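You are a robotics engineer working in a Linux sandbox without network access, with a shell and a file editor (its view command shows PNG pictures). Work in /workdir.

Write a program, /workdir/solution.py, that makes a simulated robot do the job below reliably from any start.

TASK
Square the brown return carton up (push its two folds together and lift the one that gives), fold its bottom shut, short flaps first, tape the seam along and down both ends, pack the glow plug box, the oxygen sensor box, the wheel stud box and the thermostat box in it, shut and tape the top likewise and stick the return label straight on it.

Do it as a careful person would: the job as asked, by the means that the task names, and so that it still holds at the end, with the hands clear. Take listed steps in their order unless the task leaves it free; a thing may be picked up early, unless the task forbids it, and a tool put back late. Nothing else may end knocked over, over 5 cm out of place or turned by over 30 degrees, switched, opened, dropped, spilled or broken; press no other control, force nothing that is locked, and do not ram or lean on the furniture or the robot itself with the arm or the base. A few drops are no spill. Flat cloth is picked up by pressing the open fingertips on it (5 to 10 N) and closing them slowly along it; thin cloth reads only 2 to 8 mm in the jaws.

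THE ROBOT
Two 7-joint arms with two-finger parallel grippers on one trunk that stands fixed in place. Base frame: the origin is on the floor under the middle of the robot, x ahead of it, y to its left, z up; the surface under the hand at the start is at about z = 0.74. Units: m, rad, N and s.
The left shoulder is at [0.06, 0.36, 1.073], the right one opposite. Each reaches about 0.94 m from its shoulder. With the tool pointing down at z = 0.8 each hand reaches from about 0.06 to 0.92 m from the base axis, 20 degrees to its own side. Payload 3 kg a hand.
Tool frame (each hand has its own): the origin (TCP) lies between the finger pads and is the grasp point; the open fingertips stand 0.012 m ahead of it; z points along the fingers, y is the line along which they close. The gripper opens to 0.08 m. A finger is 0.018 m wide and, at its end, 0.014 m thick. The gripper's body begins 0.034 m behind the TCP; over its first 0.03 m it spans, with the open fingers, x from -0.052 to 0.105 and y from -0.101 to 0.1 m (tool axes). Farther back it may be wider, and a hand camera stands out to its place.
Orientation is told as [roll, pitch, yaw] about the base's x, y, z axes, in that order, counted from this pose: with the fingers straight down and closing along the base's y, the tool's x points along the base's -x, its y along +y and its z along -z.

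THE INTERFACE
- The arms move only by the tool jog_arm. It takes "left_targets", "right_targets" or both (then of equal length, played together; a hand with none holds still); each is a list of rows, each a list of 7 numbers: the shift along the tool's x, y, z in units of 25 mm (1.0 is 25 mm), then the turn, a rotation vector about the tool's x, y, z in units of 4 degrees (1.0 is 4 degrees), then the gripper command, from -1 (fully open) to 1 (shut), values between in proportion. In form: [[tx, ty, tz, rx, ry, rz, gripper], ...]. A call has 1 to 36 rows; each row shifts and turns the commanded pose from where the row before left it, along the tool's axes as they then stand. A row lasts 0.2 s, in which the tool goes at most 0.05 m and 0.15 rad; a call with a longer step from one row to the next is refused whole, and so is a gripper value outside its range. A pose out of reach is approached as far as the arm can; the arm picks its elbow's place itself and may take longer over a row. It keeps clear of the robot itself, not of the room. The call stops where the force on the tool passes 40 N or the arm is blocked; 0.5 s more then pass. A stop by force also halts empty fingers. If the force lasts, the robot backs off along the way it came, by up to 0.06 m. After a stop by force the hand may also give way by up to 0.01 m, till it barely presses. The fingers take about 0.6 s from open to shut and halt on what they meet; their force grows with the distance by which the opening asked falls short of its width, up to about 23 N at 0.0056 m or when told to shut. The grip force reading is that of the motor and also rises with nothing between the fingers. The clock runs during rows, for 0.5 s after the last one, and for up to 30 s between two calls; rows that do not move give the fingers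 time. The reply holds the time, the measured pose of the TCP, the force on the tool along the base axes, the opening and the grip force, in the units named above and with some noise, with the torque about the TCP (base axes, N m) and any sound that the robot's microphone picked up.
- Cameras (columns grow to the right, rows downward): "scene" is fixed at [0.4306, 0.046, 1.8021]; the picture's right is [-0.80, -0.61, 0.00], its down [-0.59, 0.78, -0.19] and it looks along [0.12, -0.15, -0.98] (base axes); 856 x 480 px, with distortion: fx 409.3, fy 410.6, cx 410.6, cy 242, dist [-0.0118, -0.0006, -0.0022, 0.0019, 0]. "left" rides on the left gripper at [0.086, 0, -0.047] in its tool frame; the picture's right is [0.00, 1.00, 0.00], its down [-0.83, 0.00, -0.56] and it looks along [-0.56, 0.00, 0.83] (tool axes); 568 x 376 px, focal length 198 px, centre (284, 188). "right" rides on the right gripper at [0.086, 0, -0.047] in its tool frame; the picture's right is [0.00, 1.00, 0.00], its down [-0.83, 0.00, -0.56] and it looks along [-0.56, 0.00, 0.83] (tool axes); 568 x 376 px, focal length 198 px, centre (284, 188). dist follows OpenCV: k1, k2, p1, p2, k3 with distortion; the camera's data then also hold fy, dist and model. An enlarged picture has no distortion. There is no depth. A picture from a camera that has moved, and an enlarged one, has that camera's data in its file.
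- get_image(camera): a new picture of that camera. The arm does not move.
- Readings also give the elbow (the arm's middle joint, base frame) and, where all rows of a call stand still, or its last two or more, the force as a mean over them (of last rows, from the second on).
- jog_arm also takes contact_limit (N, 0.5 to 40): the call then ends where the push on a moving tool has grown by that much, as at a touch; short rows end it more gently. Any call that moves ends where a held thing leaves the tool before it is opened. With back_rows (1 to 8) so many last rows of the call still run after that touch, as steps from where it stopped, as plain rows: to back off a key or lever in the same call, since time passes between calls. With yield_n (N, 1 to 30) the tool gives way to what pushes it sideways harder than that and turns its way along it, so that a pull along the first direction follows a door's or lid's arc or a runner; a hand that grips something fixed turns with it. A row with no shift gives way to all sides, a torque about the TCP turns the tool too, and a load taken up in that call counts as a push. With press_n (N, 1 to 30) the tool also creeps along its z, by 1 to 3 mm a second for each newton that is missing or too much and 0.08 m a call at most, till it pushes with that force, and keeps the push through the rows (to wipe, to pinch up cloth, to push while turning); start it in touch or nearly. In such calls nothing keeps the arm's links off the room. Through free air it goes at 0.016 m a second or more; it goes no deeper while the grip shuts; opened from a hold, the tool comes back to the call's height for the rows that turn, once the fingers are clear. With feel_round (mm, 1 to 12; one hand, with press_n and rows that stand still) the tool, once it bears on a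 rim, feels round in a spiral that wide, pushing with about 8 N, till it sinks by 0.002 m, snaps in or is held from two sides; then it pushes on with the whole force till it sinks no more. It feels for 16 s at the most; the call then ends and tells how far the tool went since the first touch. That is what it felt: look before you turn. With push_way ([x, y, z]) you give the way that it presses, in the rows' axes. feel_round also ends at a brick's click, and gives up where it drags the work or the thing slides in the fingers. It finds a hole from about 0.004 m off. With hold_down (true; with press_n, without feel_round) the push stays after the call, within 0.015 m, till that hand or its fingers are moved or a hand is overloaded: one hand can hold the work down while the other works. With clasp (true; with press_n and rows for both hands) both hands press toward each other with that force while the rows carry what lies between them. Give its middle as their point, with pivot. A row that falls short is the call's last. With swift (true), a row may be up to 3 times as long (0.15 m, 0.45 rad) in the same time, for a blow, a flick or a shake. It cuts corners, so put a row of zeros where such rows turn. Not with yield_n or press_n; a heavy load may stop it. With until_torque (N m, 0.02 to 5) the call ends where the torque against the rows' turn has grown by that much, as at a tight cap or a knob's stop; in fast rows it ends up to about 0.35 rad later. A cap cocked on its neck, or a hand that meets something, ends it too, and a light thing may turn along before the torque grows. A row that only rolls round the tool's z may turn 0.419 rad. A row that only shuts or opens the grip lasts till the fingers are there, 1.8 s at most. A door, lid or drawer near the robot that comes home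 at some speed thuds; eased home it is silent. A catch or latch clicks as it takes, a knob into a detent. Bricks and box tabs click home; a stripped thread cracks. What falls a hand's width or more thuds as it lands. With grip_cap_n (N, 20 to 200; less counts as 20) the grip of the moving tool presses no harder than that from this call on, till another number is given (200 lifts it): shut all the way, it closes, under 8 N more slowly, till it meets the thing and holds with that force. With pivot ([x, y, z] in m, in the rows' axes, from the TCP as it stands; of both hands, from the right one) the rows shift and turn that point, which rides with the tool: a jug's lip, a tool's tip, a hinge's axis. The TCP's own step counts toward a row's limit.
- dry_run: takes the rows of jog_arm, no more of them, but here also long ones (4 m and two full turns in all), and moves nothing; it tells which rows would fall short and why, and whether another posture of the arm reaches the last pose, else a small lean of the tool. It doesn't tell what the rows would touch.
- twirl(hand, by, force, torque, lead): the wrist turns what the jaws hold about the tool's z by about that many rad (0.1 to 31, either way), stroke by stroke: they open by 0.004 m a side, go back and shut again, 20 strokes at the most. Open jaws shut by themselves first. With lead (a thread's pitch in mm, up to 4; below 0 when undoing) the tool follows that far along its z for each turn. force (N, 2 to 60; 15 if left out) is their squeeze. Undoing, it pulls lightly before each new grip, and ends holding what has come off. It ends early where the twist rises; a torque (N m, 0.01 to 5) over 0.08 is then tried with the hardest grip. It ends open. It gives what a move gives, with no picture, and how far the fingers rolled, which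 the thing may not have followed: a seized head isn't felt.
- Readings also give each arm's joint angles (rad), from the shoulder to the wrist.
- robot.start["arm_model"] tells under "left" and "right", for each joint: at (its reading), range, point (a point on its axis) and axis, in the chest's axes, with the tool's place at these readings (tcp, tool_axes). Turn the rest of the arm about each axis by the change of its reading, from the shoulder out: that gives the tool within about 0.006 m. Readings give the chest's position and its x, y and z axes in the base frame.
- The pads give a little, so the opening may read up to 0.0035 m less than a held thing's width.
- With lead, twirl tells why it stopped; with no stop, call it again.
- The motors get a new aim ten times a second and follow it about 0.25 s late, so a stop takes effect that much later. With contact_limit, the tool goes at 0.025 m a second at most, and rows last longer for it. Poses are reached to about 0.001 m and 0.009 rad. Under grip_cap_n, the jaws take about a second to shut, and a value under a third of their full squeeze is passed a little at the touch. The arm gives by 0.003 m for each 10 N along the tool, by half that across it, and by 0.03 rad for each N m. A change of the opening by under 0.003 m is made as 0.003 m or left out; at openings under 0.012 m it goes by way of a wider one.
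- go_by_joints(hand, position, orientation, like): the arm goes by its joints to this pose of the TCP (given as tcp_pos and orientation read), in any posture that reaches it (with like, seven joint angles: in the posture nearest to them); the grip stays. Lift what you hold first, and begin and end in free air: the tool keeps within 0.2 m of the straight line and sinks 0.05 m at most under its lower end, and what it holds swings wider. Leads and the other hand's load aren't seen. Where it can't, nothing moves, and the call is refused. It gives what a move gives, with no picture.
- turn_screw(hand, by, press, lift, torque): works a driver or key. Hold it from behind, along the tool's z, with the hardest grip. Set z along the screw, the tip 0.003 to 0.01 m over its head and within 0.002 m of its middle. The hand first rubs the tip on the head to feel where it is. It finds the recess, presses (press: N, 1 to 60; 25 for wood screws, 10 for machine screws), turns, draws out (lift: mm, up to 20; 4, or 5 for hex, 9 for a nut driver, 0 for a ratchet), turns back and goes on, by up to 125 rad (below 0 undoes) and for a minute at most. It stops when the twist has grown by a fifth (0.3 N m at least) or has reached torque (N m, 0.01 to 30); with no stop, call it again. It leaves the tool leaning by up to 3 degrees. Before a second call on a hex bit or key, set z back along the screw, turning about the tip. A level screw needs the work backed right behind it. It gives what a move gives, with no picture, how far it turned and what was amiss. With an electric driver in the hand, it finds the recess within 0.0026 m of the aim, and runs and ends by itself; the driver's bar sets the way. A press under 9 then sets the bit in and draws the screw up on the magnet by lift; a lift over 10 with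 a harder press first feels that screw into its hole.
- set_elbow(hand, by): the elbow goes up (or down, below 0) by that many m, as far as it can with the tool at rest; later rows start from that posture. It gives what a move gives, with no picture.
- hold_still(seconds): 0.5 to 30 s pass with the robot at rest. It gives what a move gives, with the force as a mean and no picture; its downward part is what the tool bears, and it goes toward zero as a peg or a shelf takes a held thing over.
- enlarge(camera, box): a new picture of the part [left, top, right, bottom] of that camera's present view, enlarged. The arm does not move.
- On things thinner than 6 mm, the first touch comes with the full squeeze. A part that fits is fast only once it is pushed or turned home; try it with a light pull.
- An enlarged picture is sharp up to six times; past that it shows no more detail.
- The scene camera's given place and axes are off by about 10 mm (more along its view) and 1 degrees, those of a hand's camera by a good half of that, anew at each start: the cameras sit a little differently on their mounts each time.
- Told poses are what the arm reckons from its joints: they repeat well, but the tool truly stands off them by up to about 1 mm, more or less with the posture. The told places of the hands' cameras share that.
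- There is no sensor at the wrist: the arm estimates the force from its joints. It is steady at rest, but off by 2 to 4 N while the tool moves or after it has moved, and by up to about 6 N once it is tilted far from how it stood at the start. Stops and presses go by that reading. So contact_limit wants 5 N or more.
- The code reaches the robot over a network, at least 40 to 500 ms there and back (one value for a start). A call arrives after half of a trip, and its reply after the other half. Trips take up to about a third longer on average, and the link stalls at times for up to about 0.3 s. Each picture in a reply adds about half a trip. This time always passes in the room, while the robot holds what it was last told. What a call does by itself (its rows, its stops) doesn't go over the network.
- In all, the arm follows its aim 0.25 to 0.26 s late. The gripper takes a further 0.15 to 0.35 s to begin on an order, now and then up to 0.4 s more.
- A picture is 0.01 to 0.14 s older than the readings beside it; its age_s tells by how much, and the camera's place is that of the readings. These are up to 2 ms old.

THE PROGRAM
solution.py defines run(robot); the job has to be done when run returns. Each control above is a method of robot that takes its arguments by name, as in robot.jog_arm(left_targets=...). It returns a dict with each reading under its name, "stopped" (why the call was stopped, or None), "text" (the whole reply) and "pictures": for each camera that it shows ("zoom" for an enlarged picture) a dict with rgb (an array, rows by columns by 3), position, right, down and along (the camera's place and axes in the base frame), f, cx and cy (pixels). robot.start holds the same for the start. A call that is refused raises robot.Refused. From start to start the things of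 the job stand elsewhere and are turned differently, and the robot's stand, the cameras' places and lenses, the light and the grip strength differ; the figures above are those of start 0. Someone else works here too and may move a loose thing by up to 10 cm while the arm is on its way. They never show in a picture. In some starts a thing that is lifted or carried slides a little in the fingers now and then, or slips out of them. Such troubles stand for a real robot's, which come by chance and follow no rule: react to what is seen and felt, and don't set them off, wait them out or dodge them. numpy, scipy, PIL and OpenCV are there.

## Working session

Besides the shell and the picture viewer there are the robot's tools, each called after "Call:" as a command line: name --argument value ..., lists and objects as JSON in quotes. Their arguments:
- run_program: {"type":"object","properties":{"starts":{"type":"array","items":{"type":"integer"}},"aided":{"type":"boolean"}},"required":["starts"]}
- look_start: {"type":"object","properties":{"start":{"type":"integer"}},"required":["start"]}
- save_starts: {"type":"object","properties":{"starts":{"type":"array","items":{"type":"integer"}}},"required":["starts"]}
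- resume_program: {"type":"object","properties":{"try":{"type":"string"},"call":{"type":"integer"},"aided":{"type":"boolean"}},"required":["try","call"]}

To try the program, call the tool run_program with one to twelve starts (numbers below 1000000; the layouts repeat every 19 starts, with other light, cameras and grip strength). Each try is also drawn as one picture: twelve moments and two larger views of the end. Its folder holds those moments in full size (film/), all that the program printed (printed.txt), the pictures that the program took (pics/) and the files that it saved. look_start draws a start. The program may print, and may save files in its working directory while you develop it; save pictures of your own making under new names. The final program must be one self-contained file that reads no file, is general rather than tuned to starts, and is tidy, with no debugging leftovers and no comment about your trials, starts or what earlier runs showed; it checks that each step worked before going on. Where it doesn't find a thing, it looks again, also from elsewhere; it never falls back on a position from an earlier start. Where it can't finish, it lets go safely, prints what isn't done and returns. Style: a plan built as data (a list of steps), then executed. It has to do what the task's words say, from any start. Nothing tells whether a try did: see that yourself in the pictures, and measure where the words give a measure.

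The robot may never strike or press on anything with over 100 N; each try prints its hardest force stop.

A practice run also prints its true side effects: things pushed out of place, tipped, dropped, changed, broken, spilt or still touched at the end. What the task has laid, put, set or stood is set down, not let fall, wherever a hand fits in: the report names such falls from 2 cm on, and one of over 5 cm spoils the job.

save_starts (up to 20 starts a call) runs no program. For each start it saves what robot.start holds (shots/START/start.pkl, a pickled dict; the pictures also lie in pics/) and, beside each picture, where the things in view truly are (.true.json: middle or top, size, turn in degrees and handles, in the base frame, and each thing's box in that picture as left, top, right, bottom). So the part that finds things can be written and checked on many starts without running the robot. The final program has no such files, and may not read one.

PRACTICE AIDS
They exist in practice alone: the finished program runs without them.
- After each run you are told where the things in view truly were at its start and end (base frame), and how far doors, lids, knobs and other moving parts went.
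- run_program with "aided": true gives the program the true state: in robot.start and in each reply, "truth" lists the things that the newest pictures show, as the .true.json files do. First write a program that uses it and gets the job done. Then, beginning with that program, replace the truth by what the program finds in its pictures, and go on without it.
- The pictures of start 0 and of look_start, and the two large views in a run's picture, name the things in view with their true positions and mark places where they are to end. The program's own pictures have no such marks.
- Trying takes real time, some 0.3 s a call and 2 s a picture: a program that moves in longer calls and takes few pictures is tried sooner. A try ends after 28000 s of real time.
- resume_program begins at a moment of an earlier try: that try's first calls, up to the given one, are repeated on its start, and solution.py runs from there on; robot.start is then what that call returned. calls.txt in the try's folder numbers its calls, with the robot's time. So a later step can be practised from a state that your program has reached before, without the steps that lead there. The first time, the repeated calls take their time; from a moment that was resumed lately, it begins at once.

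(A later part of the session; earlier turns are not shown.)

```bash
cd /workdir/src; cat a_core.py b_1poses.py b_2room.py
```

```text
from collections import namedtuple
from itertools import combinations, product

import cv2
import numpy as np
from scipy.optimize import least_squares, minimize
from scipy.spatial.transform import Rotation

# ---------------------------------------------------------------- geometry

D = np.pi / 180
TABLE = 0.74
EX, EY, UP = np.eye(3)
DOWN = np.diag([-1.0, 1.0, -1.0])
SIDE = {'left': 1, 'right': -1}
TIP = 0.012
OPEN = 0.08


class Trouble(Exception):
    """A step could not be done."""


def turn(vector):
    return Rotation.from_rotvec(vector).as_matrix()


def rotvec(matrix):
    return Rotation.from_matrix(matrix).as_rotvec()


def axes(z, y):
    """The tool axes with the fingers along z, closing as nearly along y as they can."""
    z = np.array(z, float) / np.linalg.norm(z)
    y = y - z * (y @ z)
    y = y / np.linalg.norm(y)
    return np.column_stack([np.cross(y, z), y, z])


def upright(yaw=0.0, pitch=0.0):
    """A hand that points down, turned by yaw; a positive pitch raises its camera. In degrees."""
    return turn(UP * yaw * D) @ turn(EY * pitch * D) @ DOWN


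def wrap(angle, period=360.0):
    return (angle + period / 2) % period - period / 2


class Pose:
    """A place and axes of the TCP, with the opening that is wanted there (None keeps it)."""

    def __init__(self, p, R, gap=None):
        self.p, self.R, self.gap = np.array(p, float), R, gap

    def moved(self, by):
        return Pose(self.p + by, self.R, self.gap)

    def raised(self, by):
        return self.moved(UP * by)

    def at_height(self, z):
        return self.raised(TABLE + z - self.p[2])

    def opened(self, gap):
        return Pose(self.p, self.R, gap)


class Frame:
    """A spot on the table with a heading in degrees; z counts from the table top."""

    def __init__(self, xy, yaw):
        self.o, self.yaw, self.R = np.array([xy[0], xy[1], TABLE]), yaw, turn(UP * yaw * D)

    def at(self, x, y, z=0.0):
        return self.o + self.R @ [x, y, z]

    def place(self, points):
        return points @ self.R.T + self.o

    def local(self, points):
        return (points - self.o) @ self.R

    def shifted(self, x, y, yaw=0.0):
        return Frame(self.at(x, y), self.yaw + yaw)

    def toward(self, other, share):
        return Frame(self.o + (other.o - self.o) * share, self.yaw + wrap(other.yaw - self.yaw) * share)

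    def pose(self, p, R, gap=None):
        return Pose(self.at(*p), self.R @ R, gap)

    def tips(self, p, R, gap=None):
        """The pose that has the middle of the fingertips at p."""
        return self.pose(np.array(p) - R[:, 2] * TIP, R, gap)


# ---------------------------------------------------------------- the arms

SHOULDER = {hand: np.array([0.06, 0.36 * side, 1.073]) for hand, side in SIDE.items()}
READY = {hand: Pose([0.54, 0.44 * side, 1.08], upright(), OPEN) for hand, side in SIDE.items()}
PARK = {hand: Pose([0.31, 0.54 * side, 1.09], upright(), OPEN) for hand, side in SIDE.items()}


def bearing(hand, p):
    """The direction of p from the shoulder, in degrees."""
    d = p - SHOULDER[hand]
    return np.arctan2(d[1], d[0]) / D


def lean_and_yaw(hand, pose):
    """A pose's lean off straight down, and its yaw within the turn that the wrist has."""
    lean = np.cross(-UP, pose.R[:, 2])
    lean *= np.arccos(np.clip(-pose.R[2, 2], -1, 1)) / (np.linalg.norm(lean) + 1e-12)
    flat = turn(-lean) @ pose.R @ DOWN
    middle = bearing(hand, pose.p) - 45 * SIDE[hand]
    return lean, middle + wrap(np.arctan2(flat[1, 0], flat[0, 0]) / D - middle)


def wrist_room(hand, pose):
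    """About how many degrees the last joint is from its stops at this pose."""
    return 164 - abs(lean_and_yaw(hand, pose)[1] - bearing(hand, pose.p) + 45 * SIDE[hand])


def reach_room(hand, pose):
    """About how far the pose is inside the arm's reach."""
    d = pose.p - pose.R[:, 2] * 0.207 - SHOULDER[hand]
    along = d @ pose.R[:, 2]
    return 0.719 - np.hypot(along, np.sqrt(max(0.0, d @ d - along ** 2)) - 0.088)


def within_reach(hand, pose):
    """The pose, drawn toward the shoulder if the arm would be stretched."""
    inward = (SHOULDER[hand] - pose.p) * [1, 1, 0]
    return pose.moved(inward / np.linalg.norm(inward) * 1.2 * max(0.0, 0.015 - reach_room(hand, pose)))


class Arms:
    """Moves the hands through poses and keeps track of what they were last told."""

    def __init__(self, robot):
        self.robot, self.model = robot, robot.start['arm_model']
        self.now = robot.hold_still(seconds=0.5)
        self.aim = {hand: self.pose(hand).opened(0.0 if self.now[hand + '_gripper_force'] > 5 else self.gap(hand)) for hand in SIDE}
        self.heard = ''

    def pose(self, hand):
        return Pose(self.now[hand + '_tcp_pos'], Rotation.from_euler('xyz', self.now[hand + '_orientation']).as_matrix() @ DOWN)

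    def force(self, hand):
        return np.array(self.now[hand + '_wrist_force'])

    def gap(self, hand):
        return self.now[hand + '_finger_gap']

    def holds(self, hand):
        return self.gap(hand) > 0.0015 and self.now[hand + '_gripper_force'] > 8

    def joints(self, hand):
        return np.array(self.now[hand + '_joint angles'])

    def wait(self, seconds):
        self.now = self.robot.hold_still(seconds=seconds)

    def resync(self, *hands):
        self.aim.update({hand: self.pose(hand).opened(self.aim[hand].gap) for hand in hands or SIDE})

    def rows(self, ways, step, swing):
        """The rows that take the hands through their ways together, and the aims at the end."""
        rows, aims = {hand: [] for hand in ways}, {hand: self.aim[hand] for hand in ways}
        for goals in zip(*ways.values()):
            legs = {hand: (goal.p - aims[hand].p, rotvec(aims[hand].R.T @ goal.R)) for hand, goal in zip(ways, goals)}
            count = max(1, *(int(np.ceil(max(np.linalg.norm(d) / step, np.linalg.norm(r) / swing))) for d, r in legs.values()))
            for hand, goal in zip(ways, goals):
                (d, r), start = legs[hand], aims[hand]
                gap = start.gap if goal.gap is None else goal.gap
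                for k in range(count):
                    shift = (start.R @ turn(r * k / count)).T @ d / count
                    rows[hand].append([*map(float, shift / 0.025), *map(float, r / count / (4 * D)), float(np.clip(1 - gap / 0.04, -1, 1))])
                aims[hand] = goal.opened(gap)
        return rows, aims

    def reaches(self, **ways):
        rows, _ = self.rows(ways, 1.0, 2.0)
        try:
            return 'every row is in reach' in self.robot.dry_run(**{hand + '_targets': r for hand, r in rows.items()})['text']
        except self.robot.Refused:
            return False

    def move(self, left=None, right=None, step=0.035, swing=0.12, must=True, **options):
        """Goes through the poses; tells whether it got there, or with must raises where it did not."""
        ways = {hand: way if isinstance(way, list) else [way] for hand, way in (('left', left), ('right', right)) if way}
        rows, aims = self.rows(ways, step, swing)
        self.heard = ''
        for first in range(0, len(next(iter(rows.values()))), 36):
            self.now = self.robot.jog_arm(**{hand + '_targets': r[first:first + 36] for hand, r in rows.items()}, **options)
            lines = self.now['text'].split('\n')
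            self.heard += ' '.join(line[6:] for line in lines if line.startswith('heard:'))
            why = self.now['stopped'] or next((line for line in lines if 'out of reach' in line), None)
            if why:
                for hand, r in rows.items():
                    self.aim[hand] = self.aim[hand].opened((1 - r[min(first + 35, len(r) - 1)][6]) * 0.04)
                self.resync()
                if must:
                    raise Trouble('a move was cut short: ' + why)
                return False
        self.aim.update(aims)
        return True

    def arc(self, hand, goal, height):
        """Poses that lead up, over at the height and down to the goal, turning the way the wrist can."""
        start = self.aim[hand]
        top = max(TABLE + height, min(start.p[2], goal.p[2]))
        ends = [within_reach(hand, pose.raised(max(0.0, top - pose.p[2]))) for pose in (start, goal)]
        (lean0, yaw0), (lean1, yaw1) = (lean_and_yaw(hand, pose) for pose in ends)
        way = [ends[0].opened(None)]
        for k in np.linspace(0, 1, 5)[1:]:
            R = turn(lean0 + (lean1 - lean0) * k) @ upright(yaw0 + (yaw1 - yaw0) * k)
            way.append(Pose(ends[0].p + (ends[1].p - ends[0].p) * k, R, goal.gap))
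        return way + [goal]

    def swing_to(self, hand, goal, like=None):
        """Goes by the joints, into the given posture or else into one with the elbow up; tells whether there was a way."""
        if like is None:
            side, heading = -SIDE[hand], bearing(hand, goal.p)
            like = [side * heading * D, 0.3, 0.0, 2.0, 0.0, 0.85, side * (heading - lean_and_yaw(hand, goal)[1]) * D]
        angles = Rotation.from_matrix(goal.R @ DOWN).as_euler('xyz')
        try:
            self.now = self.robot.go_by_joints(hand=hand, position=goal.p.tolist(), orientation=angles.tolist(), like=list(map(float, like)))
        except self.robot.Refused:
            return False
        if self.now['stopped']:
            self.resync()
            raise Trouble('a swing was cut short: ' + self.now['stopped'])
        self.aim[hand] = goal.opened(self.aim[hand].gap)
        return True

    def pose_at(self, hand, angles):
        model, R, t = self.model[hand], np.eye(3), np.zeros(3)
        for axis, point, zero, angle in zip(model['axis'], model['point'], model['at'], angles):
            axis, point = R @ axis, R @ point + t
            Q = turn(axis / np.linalg.norm(axis) * (angle - zero))
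            R, t = Q @ R, Q @ (t - point) + point
        _, y, z = np.array(model['tool_axes'])
        return Pose(R @ model['tcp'] + t + self.now['chest position'], R @ axes(z, y))

    def take_posture(self, hand, angles):
        """Goes by the joints to these joint angles, in shorter swings if a long one is refused."""
        if not self.swing_to(hand, self.pose_at(hand, angles), angles):
            if np.abs(self.joints(hand) - angles).max() < 0.3:
                raise Trouble(f'the {hand} arm finds no way into its posture')
            self.take_posture(hand, (self.joints(hand) + angles) / 2)
            self.take_posture(hand, angles)

    def travel(self, height, left=None, right=None, step=0.045):
        """Takes one hand or both to their goals, crossing at no less than the height."""
        ways = {hand: self.arc(hand, goal, height) for hand, goal in (('left', left), ('right', right)) if goal}
        if self.reaches(**ways):
            self.move(**ways, step=step, swing=0.14)
        elif left and right:
            self.travel(height, left=left, step=step)
            self.travel(height, right=right, step=step)
        else:
            (hand, way), = ways.items()
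            log('   by joints', hand)
            self.move(**{hand: way[0].raised(0.05)}, step=step, must=False)
            if not self.swing_to(hand, way[-2].raised(0.05)):
                raise Trouble(f'the {hand} hand finds no way to its goal')
            self.move(**{hand: way[-2:]}, step=step)
        astray = {hand: way[-1] for hand, way in ways.items() if np.linalg.norm(self.pose(hand).p - way[-1].p) > 0.008}
        if astray:
            log('   astray', {h: np.round((self.pose(h).p - p.p) * 1000) for h, p in astray.items()})
            self.resync(*astray)
            self.move(**astray, step=0.01)

    def raise_elbow(self, hand):
        self.now = self.robot.set_elbow(hand=hand, by=0.3)

    def straighten(self, *hands, gap=OPEN):
        """Brings the arms to where they wait, in their plain posture with the elbow up."""
        self.travel(0.33, **{hand: READY[hand].opened(gap) for hand in hands})
        for hand in hands:
            if np.abs(self.joints(hand)[[2, 4]]).max() > 0.6:
                self.raise_elbow(hand)
                self.swing_to(hand, READY[hand])
# ---------------------------------------------------------------- the things and the hand poses for them

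LENGTH, WIDTH, FLAP = 0.124, 0.089, 0.086
MIDDLE_TO_FLAP_END, MIDDLE_TO_SHUT = 0.136, 0.052
RIM = {'bottom': 0.1865, 'top': 0.103}
FLOOR, LID = 0.004, 0.106
SHIFT, LONG_PITCH = 0.10, -22
CARRYING = {'left': 0.26, 'right': 0.38}
BOXES = {'glow plug box': (0.100, 0.042, 0.028), 'oxygen sensor box': (0.090, 0.050, 0.045),
         'wheel stud box': (0.050, 0.060, 0.040), 'thermostat box': (0.056, 0.056, 0.050)}
LEFT_ROW, MIDDLE_ROW, RIGHT_ROW = (0.061, 30), (0.003, 0), (-0.062, -25)
Berth = namedtuple('Berth', 'pitch off_centre x rows')
BERTHS = {'glow plug box': Berth(22, 0.0, 0.008, (LEFT_ROW, RIGHT_ROW)),
          'oxygen sensor box': Berth(9, 0.0, -0.006, (RIGHT_ROW, LEFT_ROW, MIDDLE_ROW)),
          'wheel stud box': Berth(12, 0.014, -0.009, (MIDDLE_ROW, LEFT_ROW, RIGHT_ROW)),
          'thermostat box': Berth(22, -0.016, 0.029, (MIDDLE_ROW, LEFT_ROW, RIGHT_ROW))}
PUSHING = ((2, 0.015), (3, 0.015), (4, 0.015), (6, 0.012), (8, 0.009), (12, 0.006), (16, 0.004))
LIFTING = ((22, 0.003), (30, 0.002), (40, 0.001), (50, 0), (60, 0), (70, 0), (80, 0), (88, 0, 0.01), (95, 0, 0.012))
GENTLE, FIRM, TAPE_FORCE = 20, 200, 9
ANY_GRASP = ((0, 0.0), (20, 0.0), (0, 0.01), (0, -0.01), (15, 0.0, 16), (15, 0.0, -16))
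SPLAY = {'short': dict(left=85, right=85), 'long': dict(left=100, right=78)}
GUN_PARTS = ((0.036, 0.009, (0.108, 0.066, 0.058)), (0.036, 0.009, (0.066, 0.108, 0.058)),
             (-0.088, -0.017, (0.13, 0.03, 0.045)), (0.115, -0.04, (0.08, 0.05, 0.056)))
ROLLER, HANDLE, ROLLER_RADIUS = np.array([0.1415, -0.0505, 0.0]), np.array([-0.050, -0.017, -0.002]), 0.012
CAMERA, SIGHT = np.array([0.086, 0.0, -0.047]), 22
PINNING = ((0.04, 0.05, -150), (0.06, 0.05, -150), (0.04, 0.04, -179), (0.065, 0.06, -179))
GUN_GRASP = upright(0, -20)
WAY_TO_TAPING = [[-0.2, 0.0, 0.0, 2.0, 0.0, 1.15, -0.2], [-1.03, -0.09, 0.95, 2.09, -0.62, 1.24, -0.65],
                 [-1.8, -0.2, 1.83, 2.19, -1.2, 1.3, -1.11], [-1.83, 1.15, 1.49, 2.23, -1.85, -0.02, -2.02]]


def sin(degrees):
    return np.sin(degrees * D)


def cos(degrees):
    return np.cos(degrees * D)


def edge_pose(blank, hand, y, z, lean):
    """Shut fingers across the blank's length, their inner edge at (y, z), leaning outward."""
    R = upright(-90 * SIDE[hand], -lean)
    return blank.tips(np.array([0, y, z]) + R[:, 0] * 0.009, R, 0.0)


def sliding_pose(blank, hand, z, lean):
    """Shut fingers on the flat carton; to reach farther the left hand leans toward its shoulder."""
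    if hand == 'left' and lean:
        return blank.tips([-0.03, 0.06, z + 0.009 * sin(lean)], upright(135, lean), 0.0)
    return blank.tips([0, -0.1 + 0.1 * SIDE[hand], z], upright(-90 * SIDE[hand], 2), 0.0)


def squaring_poses(blank, angle, squeeze=0.0, below=0.008):
    """Both hands at the folds when the end walls have risen by the angle."""
    shift = -SHIFT * np.clip((angle - 20) / 60, 0, 1)
    lean, z = np.interp(angle, [55, 75], [2, 8]), np.interp(angle, [55, 70], [0.0033, 0.007])
    block = np.array([0.040 * cos(lean) - 0.058 * sin(lean), z + 0.058 * cos(lean) + 0.040 * sin(lean)])
    give = max(0, block[0] + 0.004 / sin(angle) - (block[1] - 0.004) / np.tan(angle * D)) if angle > 30 else 0
    left = edge_pose(blank, 'left', 0.121 + give - squeeze + shift, z, lean)
    right = edge_pose(blank, 'right', -0.122 - 0.17 * cos(angle) - 0.002 * sin(angle) + squeeze + shift,
                      0.004 + 0.17 * sin(angle) - below, np.interp(angle, [70, 95], [0, 10]))
    return left, right


def hook_pose(blank, angle, press):
    """The right hand on the risen fold: fingertips on the end wall, the gripper's body on the top wall."""
    lean = min(angle - 105, 20)
    rise = min(0.058 * cos(lean) - 0.022 * sin(lean), 0.058 * cos(lean) - 0.043 * sin(lean))
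    z = 0.008 + 0.17 * sin(angle) - rise - press
    return edge_pose(blank, 'right', -0.12 - 0.004 / sin(angle) - (z - 0.004) / np.tan(angle * D) - SHIFT, z, -lean)


def clasp_pose(hand, off):
    """Fingertips on an end wall of the standing carton, or off it by so much, from the carton's middle."""
    side, lean = SIDE[hand], 86
    R = turn(EY * -35 * D) @ axes([0, -side * sin(lean), -cos(lean)], side * EX)
    return Pose([-0.055, side * (LENGTH + off), 0.015] - R[:, 2] * TIP, R, 0.03)


def pinch_pose(gap, back=0.0):
    """The left hand on the left short flap of the lying carton, or back from it by so much, from the carton's middle."""
    return Pose([-0.125 - back, LENGTH - 0.002, 0.012], upright(180, 70), gap)


def rolled_pose(carton, middle, roll, pose):
    """Where a pose on the carton gets to when the carton's middle is at that height and it has rolled away from the robot."""
    R = turn(EY * roll * D)
    return carton.pose(UP * middle + R @ pose.p, R @ pose.R, pose.gap)


def flap_pose(carton, hand, kind, rim, angle, radius, lean, gap=OPEN, face=1, along=0.0, pitch=0.0):
    """The hand's inner finger on a flap at this angle (0 upright, 90 shut), on its outer face or (face -1) its inner."""
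    side = SIDE[hand]
    out = side * EY if kind == 'short' else -side * EX
    hinge = out * (LENGTH - 0.002) + UP * (rim - 0.0035) if kind == 'short' else out * (WIDTH - 0.002) + UP * rim + EY * along
    up, normal = UP * cos(angle) - out * sin(angle), face * (out * cos(angle) + UP * sin(angle))
    across = out * cos(lean) - UP * sin(lean)
    R = axes(-UP * cos(lean) - out * sin(lean), across * (side if kind == 'short' else -1)) @ turn(EY * pitch * D)
    finger = hinge + up * radius + normal * (0.002 + 0.007 * abs(normal @ across) + 0.009 * abs(normal @ R[:, 0]))
    overhang = (FLAP - radius) * max(0.0, sin(-angle - lean)) * (face > 0)
    return carton.tips(finger + across * (gap / 2 + 0.007 + overhang), R, gap)


def folding_pose(carton, hand, kind, rim, angle, aside=-0.009):
    """A hand that folds a flap in; it leans outward to get under one that is bent out."""
    radius = np.interp(angle, [0, 90, 130], [0.057, 0.044, 0.036])
    stretch = np.interp(carton.o[0], [0.57, 0.65], [0, 1])
    under, over = (18, 29) if kind == 'short' else (27, 29 + 13 * stretch) if hand == 'left' else (12 - 9 * stretch, 29 - 13 * stretch)
    lean = np.interp(angle, [-30, 50], [under if rim == RIM['top'] else 5, over])
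    return flap_pose(carton, hand, kind, rim, angle, radius, lean, np.interp(angle, [-30, 0], [0.0, OPEN]),
                     along=aside * SIDE[hand], pitch=LONG_PITCH * (kind == 'long'))


def keeper_pose(carton, z):
    """The left hand with its body across both short top flaps at that height, and its shut fingers between them."""
    return carton.pose([-0.056, 0, z - 0.034], upright(0, -3), 0.0)


def splay_pose(carton, hand, kind, angle):
    return flap_pose(carton, hand, kind, RIM['top'], angle, 0.062, np.interp(angle, [-50, 0], [0, 12]),
                     np.interp(angle, [-60, -20], [0.036, OPEN]), face=-1, along=-0.009 * SIDE[hand], pitch=LONG_PITCH * (kind == 'long'))


def seam_pose(carton, z, y=0.093, lean=35):
    """An open hand with one fingertip on each side of the seam, leaning to the left or, below 0, to the right."""
    return carton.tips([0, y, z + 0.009 * sin(abs(lean))], upright(90 if lean < 0 else -90, -abs(lean)), OPEN)


def pinning_way(carton, rim, x, y, yaw):
    """The left hand's way over the right arm and down onto the shut carton."""
    spots = (0, 0.5, 0.25, -90), (x, 0.16, 0.22, yaw), (x, y, 0.15, yaw), (x, y, 0.07, yaw)
    way = [within_reach('left', carton.tips([x, y, rim + z], upright(yaw), OPEN)) for x, y, z, yaw in spots]
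    return way + [carton.tips([x, y, rim], upright(yaw), OPEN)]


def gun_pose(carton, y, z, tilt):
    """The right hand when the gun's roller is at (y, z) over the seam and its handle tilts to the left."""
    head, side = -(cos(tilt) * UP + sin(tilt) * EY), sin(tilt) * UP - cos(tilt) * EY
    G = np.column_stack([head, side, np.cross(head, side)])
    return carton.pose(np.array([0, y, z]) + G @ (HANDLE - ROLLER), G @ GUN_GRASP, 0.0)


def box_grasps(box, pitch, off_centre, roll=0):
    """The ways to take a box from above, with the opening to come in with."""
    length, width, height = box.size
    R = turn(EX * roll * D) @ upright(0, pitch)
    return [box.frame.shifted(0, 0, yaw).pose([-off_centre, 0, height - 0.001], R, min(OPEN, across + 0.02))
            for yaw, across in ((0, width), (90, length), (180, width), (270, length)) if across < 0.07]


def inside_pose(carton, x, y, z, pitch, roll=0.0, gap=None):
    """The left hand in the open carton, its camera on the far side; a positive roll raises its left end."""
    return carton.pose([x, y, z], turn(EX * roll * D) @ upright(180, pitch), gap)


def label_pose(label, x, z, gap, tilt=40):
    """Fingers that close in the upright plane of the label's length, their tips at (x, z)."""
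    return label.tips([x, 0, z], axes([cos(tilt), 0, -sin(tilt)], UP), gap)


def dab_pose(label, x, y, z, gap=0.0):
    """The right hand's fingertips on a spot of the label, leaning away from the hand that holds it."""
    return label.tips([x, y, z + 0.009 * sin(22)], upright(180, -22), gap)


def lookout_pose(hand, spot, height, yaw=0, steepest=15):
    """The open hand with its camera at that height and the spot well in view, from as nearly above as the arm reaches."""
    for pitch in range(steepest, -25, -5):
        R = upright(yaw, pitch)
        sight = R @ [-sin(SIGHT), 0, cos(SIGHT)]
        pose = Pose(spot + sight * (TABLE + height - spot[2]) / sight[2] - R @ CAMERA, R, OPEN)
        if reach_room(hand, pose) > 0.04:
            break
    return within_reach(hand, pose.moved(EX * max(0.0, 0.36 - pose.p[0])))


# ---------------------------------------------------------------- room for the hands

def lattice(xs, ys, zs):
    return np.stack(np.meshgrid(xs, ys, zs), -1).reshape(-1, 3)


PALM = np.vstack([lattice([-0.022, 0.022], np.linspace(-0.101, 0.101, 11), [-0.034, -0.06, -0.09]),
                  lattice([-0.056, -0.04], [-0.03, 0, 0.03], [-0.046, -0.085]),
                  lattice([0.045, 0.072, 0.09, 0.111], [-0.022, 0, 0.022], [-0.049, -0.086]),
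                  lattice([-0.045, 0, 0.045], [-0.045, 0, 0.045], [-0.12, -0.16, -0.2])])


def hand_points(pose):
    """Points on the outside of a hand."""
    half = pose.gap / 2
    fingers = [lattice([-0.009, 0.009], [-half - thick, half + thick], [z]) for z, thick in ((TIP, 0.014), (-0.008, 0.018), (-0.025, 0.026))]
    return np.vstack([PALM] + fingers) @ pose.R.T + pose.p


class Block:
    """Something box-shaped that stands on the table, perhaps leaning along its x by so much for each metre of height."""

    def __init__(self, frame, size, lean=0.0):
        self.frame, self.size, self.lean = frame, np.array(size, float), lean

    def distance(self, points):
        """How far the nearest of the points is from it; below 0 when one is inside."""
        local = self.frame.local(points)
        out = np.abs(local - local[:, 2:] * self.lean * EX) - self.size * [0.5, 0.5, 1]
        return (np.linalg.norm(np.maximum(out, 0), axis=1) + np.minimum(out.max(axis=1), 0)).min()

    def corners(self):
        return self.frame.place(lattice([-0.5, 0.5], [-0.5, 0.5], [0, 1]) * self.size)

    def outline(self):
        """Points round its foot."""
        points = lattice(np.linspace(-0.5, 0.5, 9), np.linspace(-0.5, 0.5, 9), [0])
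        return self.frame.place(points[np.abs(points).max(axis=1) > 0.49] * self.size)

    def gap_to(self, other):
        return min(self.distance(other.outline()), other.distance(self.outline()))


def clearance(poses, blocks):
    """The least room that the hand has at any of the poses."""
    points = np.vstack([hand_points(pose) for pose in poses])
    return min((block.distance(points) for block in blocks), default=1.0)
```

```bash
cd /workdir/src; cat b_3sight.py b_4finders.py c_1survey.py
```

```text
# ---------------------------------------------------------------- cameras

class View:
    """A hand camera's picture, its told place and axes corrected by a shift and a turn, with the colour that the table has in it."""

    def __init__(self, picture, correction=np.zeros(6), table=None):
        self.rgb, self.table = picture['rgb'], table
        told = np.column_stack([picture['right'], picture['down'], picture['along']])
        self.eye, self.R = picture['position'] + told @ correction[:3], told @ turn(correction[3:])
        self.focal, self.centre = picture['f'], np.array([picture['cx'], picture['cy']]) - 0.5
        self.size = np.array(self.rgb.shape[1::-1])

    def slopes(self, points):
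        seen = (points - self.eye) @ self.R
        return np.clip(seen[..., :2] / np.maximum(seen[..., 2:], 1e-3), -3, 3)

    def pixels(self, points):
        return self.slopes(points) * self.focal + self.centre

    def rays(self, pixels):
        rays = np.column_stack([(pixels - self.centre) / self.focal, np.ones(len(pixels))]) @ self.R.T
        return rays / np.linalg.norm(rays, axis=1, keepdims=True)

    def shows(self, points):
        """Whether the points are in the picture and not behind the hand's own open fingers."""
        pixels, (across, ahead) = self.pixels(points), np.moveaxis(self.slopes(points), -1, 0)
        hidden = (ahead > 0.75) | (ahead > 0.28) & (np.abs(across) > 0.36) & (np.abs(across) < 0.45 + ahead)
        return ((pixels >= 0) & (pixels <= self.size - 1)).all(axis=-1) & ~hidden

    def sample(self, points):
        """The colours at a grid of points."""
        return cv2.remap(self.rgb, self.pixels(points).astype(np.float32), None, cv2.INTER_LINEAR).astype(np.float32)


def grid(origin, along, across, reach, cell):
    """A square grid of points about the origin."""
    ticks = np.arange(-round(reach / cell), round(reach / cell) + 1) * cell
    return origin + ticks[:, None, None] * along + ticks[None, :, None] * across


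PAD = [(0, 12), (8.3, 12), (8.3, -4.5), (0, -4.5)]
FINGER = [(8.3, 12), (13.2, 12), (13.2, -4.5), (21, -15), (14.5, -15), (7.5, -4.5), (8.3, -4.5)]


def find_finger(view, pose, side):
    """Looks for the black pad in one of the hand's own white fingers; gives a point on it and its pixel."""
    cell, half = 0.0003, 73
    pattern = np.zeros((2 * half + 1,) * 2, np.float32)
    for shape, shade in ((PAD, -1), (FINGER, 1)):
        cv2.fillPoly(pattern, [np.int32((np.array(shape) * [side, 1] * 0.001 / cell + half) * 16)], shade, shift=4)
    counted = np.where(pattern != 0, 1, 0.4 * cv2.dilate(np.abs(pattern), np.ones((17, 1)))).astype(np.float32)
    face = pose.p + pose.R @ [0.0075, side * pose.gap / 2, -0.001]
    points = grid(face, pose.R[:, 2], pose.R[:, 1], 0.05, cell)
    shades = np.log(view.sample(points).mean(axis=2) + 20)
    match = np.nan_to_num(cv2.matchTemplate(shades, pattern, cv2.TM_CCOEFF_NORMED, mask=counted), posinf=0)
    row, column = np.unravel_index(match.argmax(), match.shape)
    to_edge = pose.R[:, 1] * side * 0.008
    return face + to_edge, view.pixels(points[row + half, column + half] + to_edge)


def matching_spots(pictures):
    """For each two pictures, the pixels at which they show the same small features."""
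    sift = cv2.SIFT_create(contrastThreshold=0.02, enable_precise_upscale=True)
    features = [(picture, *sift.detectAndCompute(cv2.cvtColor(picture['rgb'], cv2.COLOR_RGB2GRAY), None)) for picture in pictures]
    for (one, spots, looks), (other, other_spots, other_looks) in combinations(features, 2):
        pixels = np.array([(spots[best.queryIdx].pt, other_spots[best.trainIdx].pt) for best, second
                           in cv2.BFMatcher().knnMatch(looks, other_looks, k=2) if best.distance < 0.7 * second.distance]).reshape(-1, 2, 2)
        yield one, other, pixels[np.linalg.norm(pixels[:, 0] - pixels[:, 1], axis=1) > 4]


def camera_correction(shots):
    """The shift and turn of a camera that put its fingers where it sees them and make the rays to matching features meet, and how many do."""
    pairs, correction = list(matching_spots([picture for picture, _ in shots])), np.zeros(6)

    def ray_misses(correction):
        for one, other, pixels in pairs:
            one, other = View(one, correction), View(other, correction)
            normals = np.cross(other.eye - one.eye, one.rays(pixels[:, 0]))
            yield from (normals * other.rays(pixels[:, 1])).sum(axis=1) / np.linalg.norm(normals, axis=1) * one.focal

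    def misses(correction, fingers, tolerance):
        off = [(View(shots[0][0], correction).pixels(point) - pixel) / 0.05 for point, pixel in fingers]
        return np.concatenate(off + [correction[:3] / 0.008, correction[3:] / (0.6 * D), np.arctan(np.fromiter(ray_misses(correction), float) / tolerance)])

    for tolerance in (2.0, 0.7):
        sightings = [[find_finger(View(picture, correction), pose, side) for picture, pose in shots] for side in (1, -1)]
        fingers = [(seen[0][0], np.median([pixel for _, pixel in seen], axis=0)) for seen in sightings]
        correction = least_squares(misses, correction, x_scale=0.01, args=(fingers, tolerance)).x
    return correction, sum(abs(miss) < 0.6 for miss in ray_misses(correction))


Colour = namedtuple('Colour', 'hue spread strength')
COLOURS = {'glow plug box': Colour(-140, 25, 0.3), 'oxygen sensor box': Colour(122, 23, 0.33), 'wheel stud box': Colour(-46, 16, 0.72),
           'thermostat box': Colour(-78, 10, 0.7), 'red': Colour(-7, 14, 0.65), 'board': Colour(-55, 17, 0.33)}


def tints(rgb):
    """The logarithms of red and of blue over green."""
    shades = np.log(rgb + 4)
    return shades[..., ::2] - shades[..., 1:2]


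def table_colour(view):
    strip = lattice(np.linspace(0.57, 0.8, 24), np.linspace(-0.7, 0.3, 101), [TABLE])[None]
    colours = view.sample(strip)[view.shows(strip)]
    return np.median(colours[np.linalg.norm(tints(colours), axis=1) < 0.25], axis=0)


class Map:
    """A view redrawn from above, as it falls on a level over the table; its colours count from the table's."""

    def __init__(self, view, middle, height, reach, cell):
        self.eye, self.cell = view.eye, cell
        self.points = grid(np.array([middle[0], middle[1], TABLE + height]), EX, EY, reach, cell)
        self.shown = view.shows(self.points)
        rgb = cv2.GaussianBlur(view.sample(self.points), (0, 0), 0.7)
        self.tint, self.light = tints(rgb) - tints(view.table), rgb.mean(axis=2) / view.table.mean()
        self.strength = np.linalg.norm(self.tint, axis=2)

    def coloured(self, name, strictness=1.0):
        colour = COLOURS[name]
        hue = np.arctan2(self.tint[..., 1], self.tint[..., 0]) / D
        return (np.abs(wrap(hue - colour.hue)) < colour.spread) & (self.strength > colour.strength * strictness) & self.shown

    def smoothed(self, mask, how, width):
        brush = cv2.getStructuringElement(cv2.MORPH_ELLIPSE, (2 * round(width / self.cell / 2) + 1,) * 2)
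        return cv2.morphologyEx(np.uint8(mask), how, brush) > 0

    def patches(self, mask, least, convex=False):
        """The connected parts of a mask that have at least that area, with their holes filled, the largest first."""
        found = cv2.findContours(np.uint8(mask), cv2.RETR_EXTERNAL, cv2.CHAIN_APPROX_SIMPLE)[0]
        found = sorted((c for c in found if cv2.contourArea(c) * self.cell ** 2 > least), key=cv2.contourArea, reverse=True)
        return [cv2.fillPoly(np.zeros(mask.shape, np.uint8), [cv2.convexHull(c) if convex else c], 1) > 0 for c in found]

    def rectangle(self, patch):
        """The middle of the rectangle round a patch and the heading of its long side."""
        (x, y), (a, b), yaw = cv2.minAreaRect(np.float32(self.points[patch][:, :2]))
        return x, y, yaw + 90 * (b > a)

    def draw(self, parts):
        """The cells that convex parts, each given by its corners, would cover."""
        mask, corner = np.zeros(self.shown.shape, np.uint8), self.points[0, 0]
        for part in parts:
            spots = self.eye + (part - self.eye) * (corner[2] - self.eye[2]) / np.minimum(part[:, 2:] - self.eye[2], -0.01)
            cv2.fillConvexPoly(mask, cv2.convexHull(np.int32((spots - corner)[:, 1::-1] / self.cell * 16)), 1, shift=4)
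        return mask

    def fit(self, patch, shape, guess, steps):
        """The values that make a shape cover the patch best, and the share that both then have in common."""
        seen, shown = np.uint8(patch & self.shown), np.uint8(self.shown)

        def misfit(values):
            drawn = self.draw(shape(*values)) & shown
            return 1 - cv2.countNonZero(drawn & seen) / max(1, cv2.countNonZero(drawn | seen))

        values = np.array(guess, float)
        for scale in (1, 0.4, -0.2):
            simplex = np.vstack([values, values + np.diag(steps) * scale])
            values = minimize(misfit, values, method='Nelder-Mead', options=dict(initial_simplex=simplex, xatol=1, fatol=3e-5)).x
        return values, 1 - misfit(values)


# ---------------------------------------------------------------- finding the things

BLANK = np.array([(x, y, z) for x in (-0.135, 0.135) for y, z in ((-0.2865, 0.011), (0.118, 0.003))])
LABEL = lattice([-0.057, 0.057], [-0.038, 0.038], [0])
FEEDER_HEIGHT = 0.075
HUB = np.array([0.0375, 0.0095, 0.054])
GUN_RED = [HUB + 0.037 * np.column_stack([cos(np.arange(0, 360, 15)), sin(np.arange(0, 360, 15)), np.zeros(24)]),
           lattice([-0.151, -0.025], [-0.028, -0.006], [0.016, 0.039])]
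WHOLE_TABLE = (0.65, -0.15), 0.75


def rigid(*parts):
    """The shape of parts that lie at some place and heading."""
    return lambda x, y, yaw: [Frame((x, y), yaw).place(part) for part in parts]


def best_of(findings, least):
    share, found = max(findings, key=lambda finding: finding[0], default=(0, None))
    return found if share > least else None


def spots_of(view, height, least, most, pick):
    """The middles of the patches of about the right area that pick marks anywhere on the table."""
    chart = Map(view, WHOLE_TABLE[0], height, WHOLE_TABLE[1], 0.0025)
    return [chart.points[patch].mean(axis=0) for patch in chart.patches(pick(chart), least) if patch.sum() * chart.cell ** 2 < most]


def paper(chart):
    return chart.smoothed((chart.light > 1.45) & (chart.strength < 0.3), cv2.MORPH_CLOSE, 0.005)


def box_colour(name, strictness=1.0, stripe=0.0):
    """Marks a box's colour, with the white within a stripe's width of it."""
    def pick(chart):
        mask = chart.smoothed(chart.coloured(name, strictness), cv2.MORPH_OPEN, 0.002)
        mask |= chart.smoothed(mask, cv2.MORPH_DILATE, 2 * stripe) & (chart.light > 1.25) & (chart.strength < 0.33)
        return chart.smoothed(mask, cv2.MORPH_CLOSE, 0.016)
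    return pick


def find_box(view, name, near, least=0.87):
    """The box near a spot, on whichever face it lies; if it does not stand out, its colour is taken more strictly."""
    chart, findings = Map(view, near, 0.04, 0.11, 0.0006), []
    length, width, height = BOXES[name]
    shown, counted = chart.shown, (chart.strength < 0.2) & (chart.light > 0.3) & (chart.light < 1.45)
    counted[::2, ::2] = True  # What may be print or a dim side counts only a quarter as much as bare table.
    for strictness in (1.0, 1.2, 1.4, 1.6):
        chart.shown = shown
        for patch in [patch for stripe in (0, 0.016) for patch in chart.patches(box_colour(name, strictness, stripe)(chart), 0.0009, convex=True)]:
            x, y, yaw = chart.rectangle(patch)
            chart.shown = shown & (patch | counted)
            for favour, size in ((0.04, (length, width, height)), (0, (length, height, width)), (0, (width, height, length))):
                shape = rigid(lattice([-0.5, 0.5], [-0.5, 0.5], [0, 1]) * size)
                for quarter in (0, 90) if size[0] < 0.07 else (0,):
                    values, share = chart.fit(patch, shape, (x, y, yaw + quarter), (0.004, 0.004, 6))
                    if view.shows(shape(*values)[0]).all():
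                        findings.append((share + favour, Block(Frame(values, values[2]), size)))
        if best_of(findings, least):
            break
    return best_of(findings, least)


def shows_inside(view, carton, name):
    chart = Map(view, carton.o, 0.045, 0.16, 0.001)
    inside = (np.abs(carton.local(chart.points)[..., :2]) < [WIDTH, LENGTH]).all(axis=2)
    return (chart.smoothed(chart.coloured(name, 1.3), cv2.MORPH_OPEN, 0.002) & inside).sum() * chart.cell ** 2 > 0.0008


def bare_board(chart):
    return chart.smoothed(chart.smoothed(chart.coloured('board') & (chart.strength < 0.7), cv2.MORPH_CLOSE, 0.012), cv2.MORPH_OPEN, 0.012)


def find_blank(view, near):
    """The flat carton near a spot, its origin in the middle of its left long wall."""
    chart, findings = Map(view, near, 0.01, 0.33, 0.001), []
    for patch in chart.patches(bare_board(chart), 0.05):
        x, y, yaw = chart.rectangle(patch)
        guess = Frame((x, y), wrap(yaw - 90, 180)).shifted(0, -BLANK[:, 1].mean())
        values, share = chart.fit(patch, rigid(BLANK), (*guess.o[:2], guess.yaw), (0.008, 0.008, 3))
        findings.append((share, Frame(values, values[2])))
    return best_of(findings, 0.85)


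def find_label(view, near, height=FEEDER_HEIGHT):
    """The label near a spot, its x along its length."""
    chart, findings = Map(view, near, height, 0.12, 0.0006), []
    for patch in chart.patches(paper(chart), 0.005):
        patch = chart.smoothed(patch, cv2.MORPH_OPEN, 0.012)
        if patch.any():
            values, share = chart.fit(patch, rigid(LABEL + UP * height), chart.rectangle(patch), (0.003, 0.003, 3))
            findings.append((share, Frame(values, wrap(values[2], 180))))
    return best_of(findings, 0.88)


def find_label_on_feeder(view, near):
    label = find_label(view, near)
    if label is None:
        return None
    chart = Map(view, label.at(0.072, 0), FEEDER_HEIGHT, 0.006, 0.002)
    return label if np.median(chart.light) < 0.8 and np.median(chart.strength) < 0.3 else None


def hub_spots(view):
    def hub(chart):
        return chart.smoothed(chart.smoothed(chart.coloured('red'), cv2.MORPH_CLOSE, 0.008), cv2.MORPH_OPEN, 0.056)
    return spots_of(view, HUB[2], 0.002, 0.007, hub)


def find_gun(view, near):
    """The tape gun whose red hub is near a spot."""
    chart = Map(view, near, HUB[2], 0.22, 0.001)
    red, shape = chart.smoothed(chart.coloured('red'), cv2.MORPH_CLOSE, 0.004), rigid(*GUN_RED)
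    guesses = [(*Frame(near, yaw).at(*-HUB)[:2], yaw) for yaw in range(-180, 180, 5)]
    guess = max(guesses, key=lambda values: (chart.draw(shape(*values)) & red).sum())
    red &= chart.smoothed(chart.draw(shape(*guess)), cv2.MORPH_DILATE, 0.03)
    values, share = chart.fit(red, shape, guess, (0.004, 0.004, 3))
    gun = Frame(values, values[2])
    return gun if share > 0.75 and view.shows(np.array([gun.at(*HUB), gun.at(-0.09, -0.017, 0.04)])).all() else None


def find_poster(view, front):
    """The large sheet that leans back at the far side of the table."""
    chart = Map(view, WHOLE_TABLE[0], 0, WHOLE_TABLE[1], 0.0025)
    ahead = (np.abs(chart.points[..., 0] - front - 0.45) < 0.2) & (np.abs(chart.points[..., 1] + 0.25) < 0.5)
    for patch in chart.patches(chart.smoothed(paper(chart), cv2.MORPH_OPEN, 0.005) & ahead, 0.012)[:1]:
        points = chart.points[patch]
        left, right = (points[np.argmin(points @ [1, -0.6 * side, 0])] for side in SIDE.values())
        foot = Frame((left + right) / 2, np.arctan2(right[0] - left[0], left[1] - right[1]) / D)
        return Block(foot.shifted(0.1, 0), (0.2, np.linalg.norm(left - right), 0.28), lean=0.38)


def find_table(view, side):
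    """How near the table's top comes and how far to that side it goes; the floor is browner than it."""
    chart = Map(view, view.eye, 0, 0.6, 0.005)
    x, y = chart.points[:, 0, 0], chart.points[0, :, 1]
    brown = np.clip(chart.tint @ [1, -1] - 0.09, -0.09, 0.09) * (chart.shown & (chart.strength < 0.33) & (chart.light < 1.5))
    front = x[np.argmax(np.cumsum(brown[:, np.abs(y + 0.2) < 0.45].sum(axis=1) + 0.01)[x < 0.7])]
    return front, y[::side][np.argmin(np.cumsum(brown[(x > front) & (x < front + 0.25)].sum(axis=0)[::side]))]


def lying_shape(ahead):
    """The carton on its side, open toward the robot, its top face shifted to the left by skew."""
    def shape(x, y, yaw, skew):
        corners = lattice([-MIDDLE_TO_FLAP_END, ahead], [-LENGTH, LENGTH], [0, 2 * WIDTH])
        return [Frame((x, y), yaw).place(corners + (corners[:, 2:] / WIDTH - 1) * skew * EY)]
    return shape, ()


def standing_shape(end, *flaps):
    """The standing carton with its left, right, near and far flap at about these angles, its far wall shifted to the left by skew."""
    rim, play = RIM[end], np.where(np.array(flaps) < 0, 40, 12)

    def shape(x, y, yaw, skew, *angles):
        parts = [lattice([-WIDTH, WIDTH], [-LENGTH, LENGTH], [0, rim])]
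        for out, angle in zip((EY, -EY, -EX, EX), np.clip(angles, flaps - play, flaps + play)):
            hinge = (out + np.outer([-1, 1], np.cross(UP, out))) * [WIDTH - 0.006, LENGTH - 0.006, 0] + out * 0.005 + UP * (rim - 0.002)
            parts.append(np.vstack([hinge, hinge + FLAP * (UP * cos(angle) - out * sin(angle))]))
        return [Frame((x, y), yaw).place(part + part[:, :1] / WIDTH * skew * EY) for part in parts]
    return shape, flaps


STATES = {'tube': lying_shape(MIDDLE_TO_FLAP_END), 'bottom open': standing_shape('bottom', 0, 0, 0, 0),
          'bottom half shut': standing_shape('bottom', 90, 90, 0, 0), 'bottom folded': standing_shape('bottom', 90, 90, 50, 50),
          'bottom taped': standing_shape('bottom', 90, 90, 90, 90), 'on its side': lying_shape(MIDDLE_TO_SHUT),
          'top open': standing_shape('top', 0, 0, 0, 0), 'top wide open': standing_shape('top', -45, -45, -53, -41),
          'top half shut': standing_shape('top', 60, 60, -53, -41), 'top folded': standing_shape('top', 90, 90, 50, 50),
          'top taped': standing_shape('top', 90, 90, 90, 90)}


def find_carton(view, near, shape, flaps, others):
    """The carton in some shape near a frame: its frame, how well the shape fits, its skew and the angles of its flaps."""
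    chart = Map(view, near.o, 0.15, 0.36, 0.0015)
    board = chart.smoothed(chart.smoothed(chart.coloured('board'), cv2.MORPH_CLOSE, 0.006), cv2.MORPH_OPEN, 0.003)
    chart.shown &= ~chart.smoothed(chart.draw([block.corners() for block in others]), cv2.MORPH_DILATE, 0.008)
    for hull in chart.patches(board & chart.shown, 0.015, convex=True)[:1]:
        board |= chart.smoothed(hull, cv2.MORPH_DILATE, 0.004) & chart.smoothed(board | (chart.light < 0.5), cv2.MORPH_CLOSE, 0.006) & (chart.light < 0.6)
    for patch in chart.patches(chart.smoothed(board & chart.shown, cv2.MORPH_DILATE, 0.009), 0.025)[:1]:
        drawn = chart.draw(shape(*near.o[:2], near.yaw, 0, *flaps)) > 0
        x, y, _ = near.o + chart.points[patch].mean(axis=0) - chart.points[drawn].mean(axis=0)
        values, share = chart.fit(patch, shape, (x, y, near.yaw, 0, *flaps), (0.006, 0.006, 4, 0.004) + (8,) * len(flaps))
        return Frame(values, values[2]), share, values[3], values[4:]
    return near, 0.0, 0.0, flaps


# ---------------------------------------------------------------- looking round

CALIBRATION = {'left': ((0.55, 0.25, 0.45, 40, 12), (0.45, 0.35, 0.45, -5, 0), (0.55, 0.2, 0.45, -45, 12), (0.55, 0.14, 0.35, -15, 25), (0.52, 0.2, 0.45, 0, 15)),
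               'right': ((0.55, -0.5, 0.45, -30, 12), (0.45, -0.6, 0.45, 15, 0), (0.55, -0.45, 0.45, 50, 12), (0.55, -0.36, 0.35, 20, 25), (0.52, -0.5, 0.45, 0, 15))}
CARTON_VIEWS = ((0.56, 0, 5), (0.5, 65, -15), (0.56, -35, 10), (0.5, 35, -10))
SEARCH = {'left': ((0.13, 0), (0.25, -35), (-0.08, 0), (0.05, 30), (-0.25, -20)), 'right': ((-0.25, 0), (-0.55, 0), (-0.7, 25), (-0.4, -30), (0.0, 20))}


class Job:
    """The robot and what is known about the things so far."""

    def __init__(self, robot):
        self.robot, self.arms = robot, Arms(robot)
        self.cameras, self.ends = {}, {}
        self.front = self.poster = self.label = self.gun = None
        self.blank = self.blank_goal = self.station = self.lying_place = self.carton = None
        self.state = 'flat'
        self.boxes, self.taken_from = {}, {}

    def fixtures(self):
        """What has to stay where it is."""
        blocks = [Block(self.label.shifted(0.026, 0), (0.12, 0.118, FEEDER_HEIGHT)), Block(self.label, (0.114, 0.076, FEEDER_HEIGHT))]
        blocks += [Block(self.gun.shifted(x, y), size) for x, y, size in GUN_PARTS]
        return blocks + [self.poster] * bool(self.poster)

    def things(self, *but):
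        return self.fixtures() + [box for name, box in self.boxes.items() if name not in but]


def bring(job, height=0.36, **goals):
    away = {hand: goal for hand, goal in goals.items() if np.linalg.norm(job.arms.aim[hand].p - goal.p) > 0.003}
    if away:
        job.arms.travel(height, **away)


def park(job, *hands):
    bring(job, **{hand: PARK[hand] for hand in hands or SIDE})


def look(job, hand):
    return View(job.robot.get_image(camera=hand)['pictures'][hand], *job.cameras[hand])


def look_at(job, hand, *lookout):
    """A picture of a spot with one hand, the other being out of its way."""
    park(job, *(other for other in SIDE if other != hand))
    bring(job, **{hand: lookout_pose(hand, *lookout)})
    return look(job, hand)


def close_up(job, hand, view, spot, reach):
    """An enlarged picture of the part of a view that lies about a spot."""
    middle, half = view.pixels(spot), view.focal * reach / ((spot - view.eye) @ view.R[:, 2])
    box = np.clip([middle - half, middle + half], 0, view.size)
    part = View(job.robot.enlarge(camera=hand, box=[int(v) for v in box.ravel()])['pictures']['zoom'], *job.cameras[hand])
    points = grid(spot, EX, EY, reach, reach / 20)
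    shared = view.shows(points) & part.shows(points)
    part.table = view.table * (part.sample(points)[shared].sum() + 1) / (view.sample(points)[shared].sum() + 1)
    return part


def calibrate(job):
    """Takes pictures from several sides, to learn how the cameras sit on the hands and where the table's edges are."""
    arms, shots, fronts = job.arms, {hand: [] for hand in SIDE}, []
    for places in zip(*CALIBRATION.values()):
        arms.travel(0.33, **{hand: Pose([x, y, TABLE + z], upright(yaw, pitch), OPEN) for hand, (x, y, z, yaw, pitch) in zip(SIDE, places)})
        for hand in SIDE:
            shots[hand].append((job.robot.get_image(camera=hand)['pictures'][hand], arms.pose(hand).opened(OPEN)))
    for hand, side in SIDE.items():
        correction, agreeing = camera_correction(shots[hand])
        log(hand, agreeing, end=' ')
        if agreeing < 25:
            raise Trouble(f'the pictures of the {hand} camera do not fit together')
        view = View(shots[hand][-1][0], correction)
        view.table = table_colour(view)
        job.cameras[hand] = correction, view.table
        front, job.ends[hand] = find_table(view, side)
        fronts.append(front)
    job.front = float(np.mean(fronts))


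def locate(job, name, hand, last, spots, find, reach):
    """Looks for a thing where it last was, and then from several places over the table."""
    lookouts = [(np.array([job.front + 0.22, y, TABLE]), 0.52, yaw) for y, yaw in SEARCH[hand]]
    for lookout in lookouts if last is None else [(last, 0.32 + reach / 2), *lookouts]:
        view = look_at(job, hand, *lookout)
        for spot in sorted(spots(view), key=lambda spot: np.linalg.norm(spot - lookout[0])):
            found = find(close_up(job, hand, view, spot, reach), spot)
            if found:
                check(job, name, found, lookout[1:] if len(lookout) > 2 and last is not None else '')
                return found
    raise Trouble(f'the {name} is nowhere to be seen')


def locate_box(job, name):
    """Finds a box on the table, or strikes it off the list if it is in the carton."""
    if job.state == 'top wide open':
        park(job, 'right')
        bring(job, 0.25, left=inside_pose(job.carton, -0.05, 0, 0.25, 25, gap=OPEN))
        if shows_inside(look(job, 'left'), job.carton, name):
            check(job, name, job.carton, 'packed')
            del job.boxes[name]
            return
    last = job.boxes[name].frame.o if name in job.boxes else None
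    job.boxes[name] = locate(job, name, 'left', last, lambda view: spots_of(view, 0.04, 0.0007, 0.009, box_colour(name)),
                             lambda view, spot: find_box(view, name, spot), 0.1)


def locate_label(job):
    job.label = locate(job, 'return label', 'left', job.label and job.label.at(0, 0, FEEDER_HEIGHT),
                       lambda view: spots_of(view, FEEDER_HEIGHT, 0.005, 0.012, paper), find_label_on_feeder, 0.12)


def locate_gun(job):
    job.gun = locate(job, 'tape gun', 'right', job.gun and job.gun.o, hub_spots, find_gun, 0.22)


def locate_blank(job):
    job.blank = locate(job, 'flat carton', 'right', job.blank and job.blank.at(0, -0.085),
                       lambda view: spots_of(view, 0.01, 0.05, 0.2, bare_board), find_blank, 0.26)


def survey(job):
    locate_label(job)
    for name in BOXES:
        locate_box(job, name)
    job.poster = find_poster(look_at(job, 'right', np.array([job.front + 0.35, job.ends['left'] - 0.63, TABLE]), 0.52, 0, 5), job.front)
    locate_blank(job)
    locate_gun(job)


def agree(one, other, period=360, play=1.0):
    return np.linalg.norm(one.o - other.o) < 0.008 * play and abs(wrap(one.yaw - other.yaw, period)) < 7 * play


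def see_carton(job, *states):
    """Finds the carton, in whichever of the states fits best, and looks anew for boxes that are no longer where they were."""
    totals, places = dict.fromkeys(states, 0.0), {}
    for height, yaw, steepest in CARTON_VIEWS:
        bring(job, right=lookout_pose('right', job.carton.at(0, 0, 0.15), height, job.carton.yaw + yaw, steepest),
              left=lookout_pose('left', np.array([job.front + 0.2, 0.24, TABLE]), 0.5) if job.boxes else PARK['left'])
        view = look(job, 'right')
        for state in states:
            carton, share, skew, angles = find_carton(view, job.carton, *STATES[state], job.things())
            check_carton(job, state, carton, share, skew, angles)
            totals[state] += share
            if share > 0.9 and abs(skew) < 0.014:
                places.setdefault(state, carton)
        best, *others = sorted(states, key=totals.get, reverse=True)
        if best in places and all(totals[best] > totals[other] + 0.012 for other in others):
            job.carton, job.state = places[best], best
            check_carton(job, best)
            return notice_changes(job)
    raise Trouble('the carton does not have the shape that it should')


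def notice_changes(job):
    view = look(job, 'left') if job.boxes else None
    for name, box in list(job.boxes.items()):
        seen = find_box(view, name, box.frame.o, least=0.7)
        if view.shows(box.corners()).all() and not (seen and agree(seen.frame, box.frame, 90, 1.6)):
            log('changed', name)
            locate_box(job, name)
    park(job)
```

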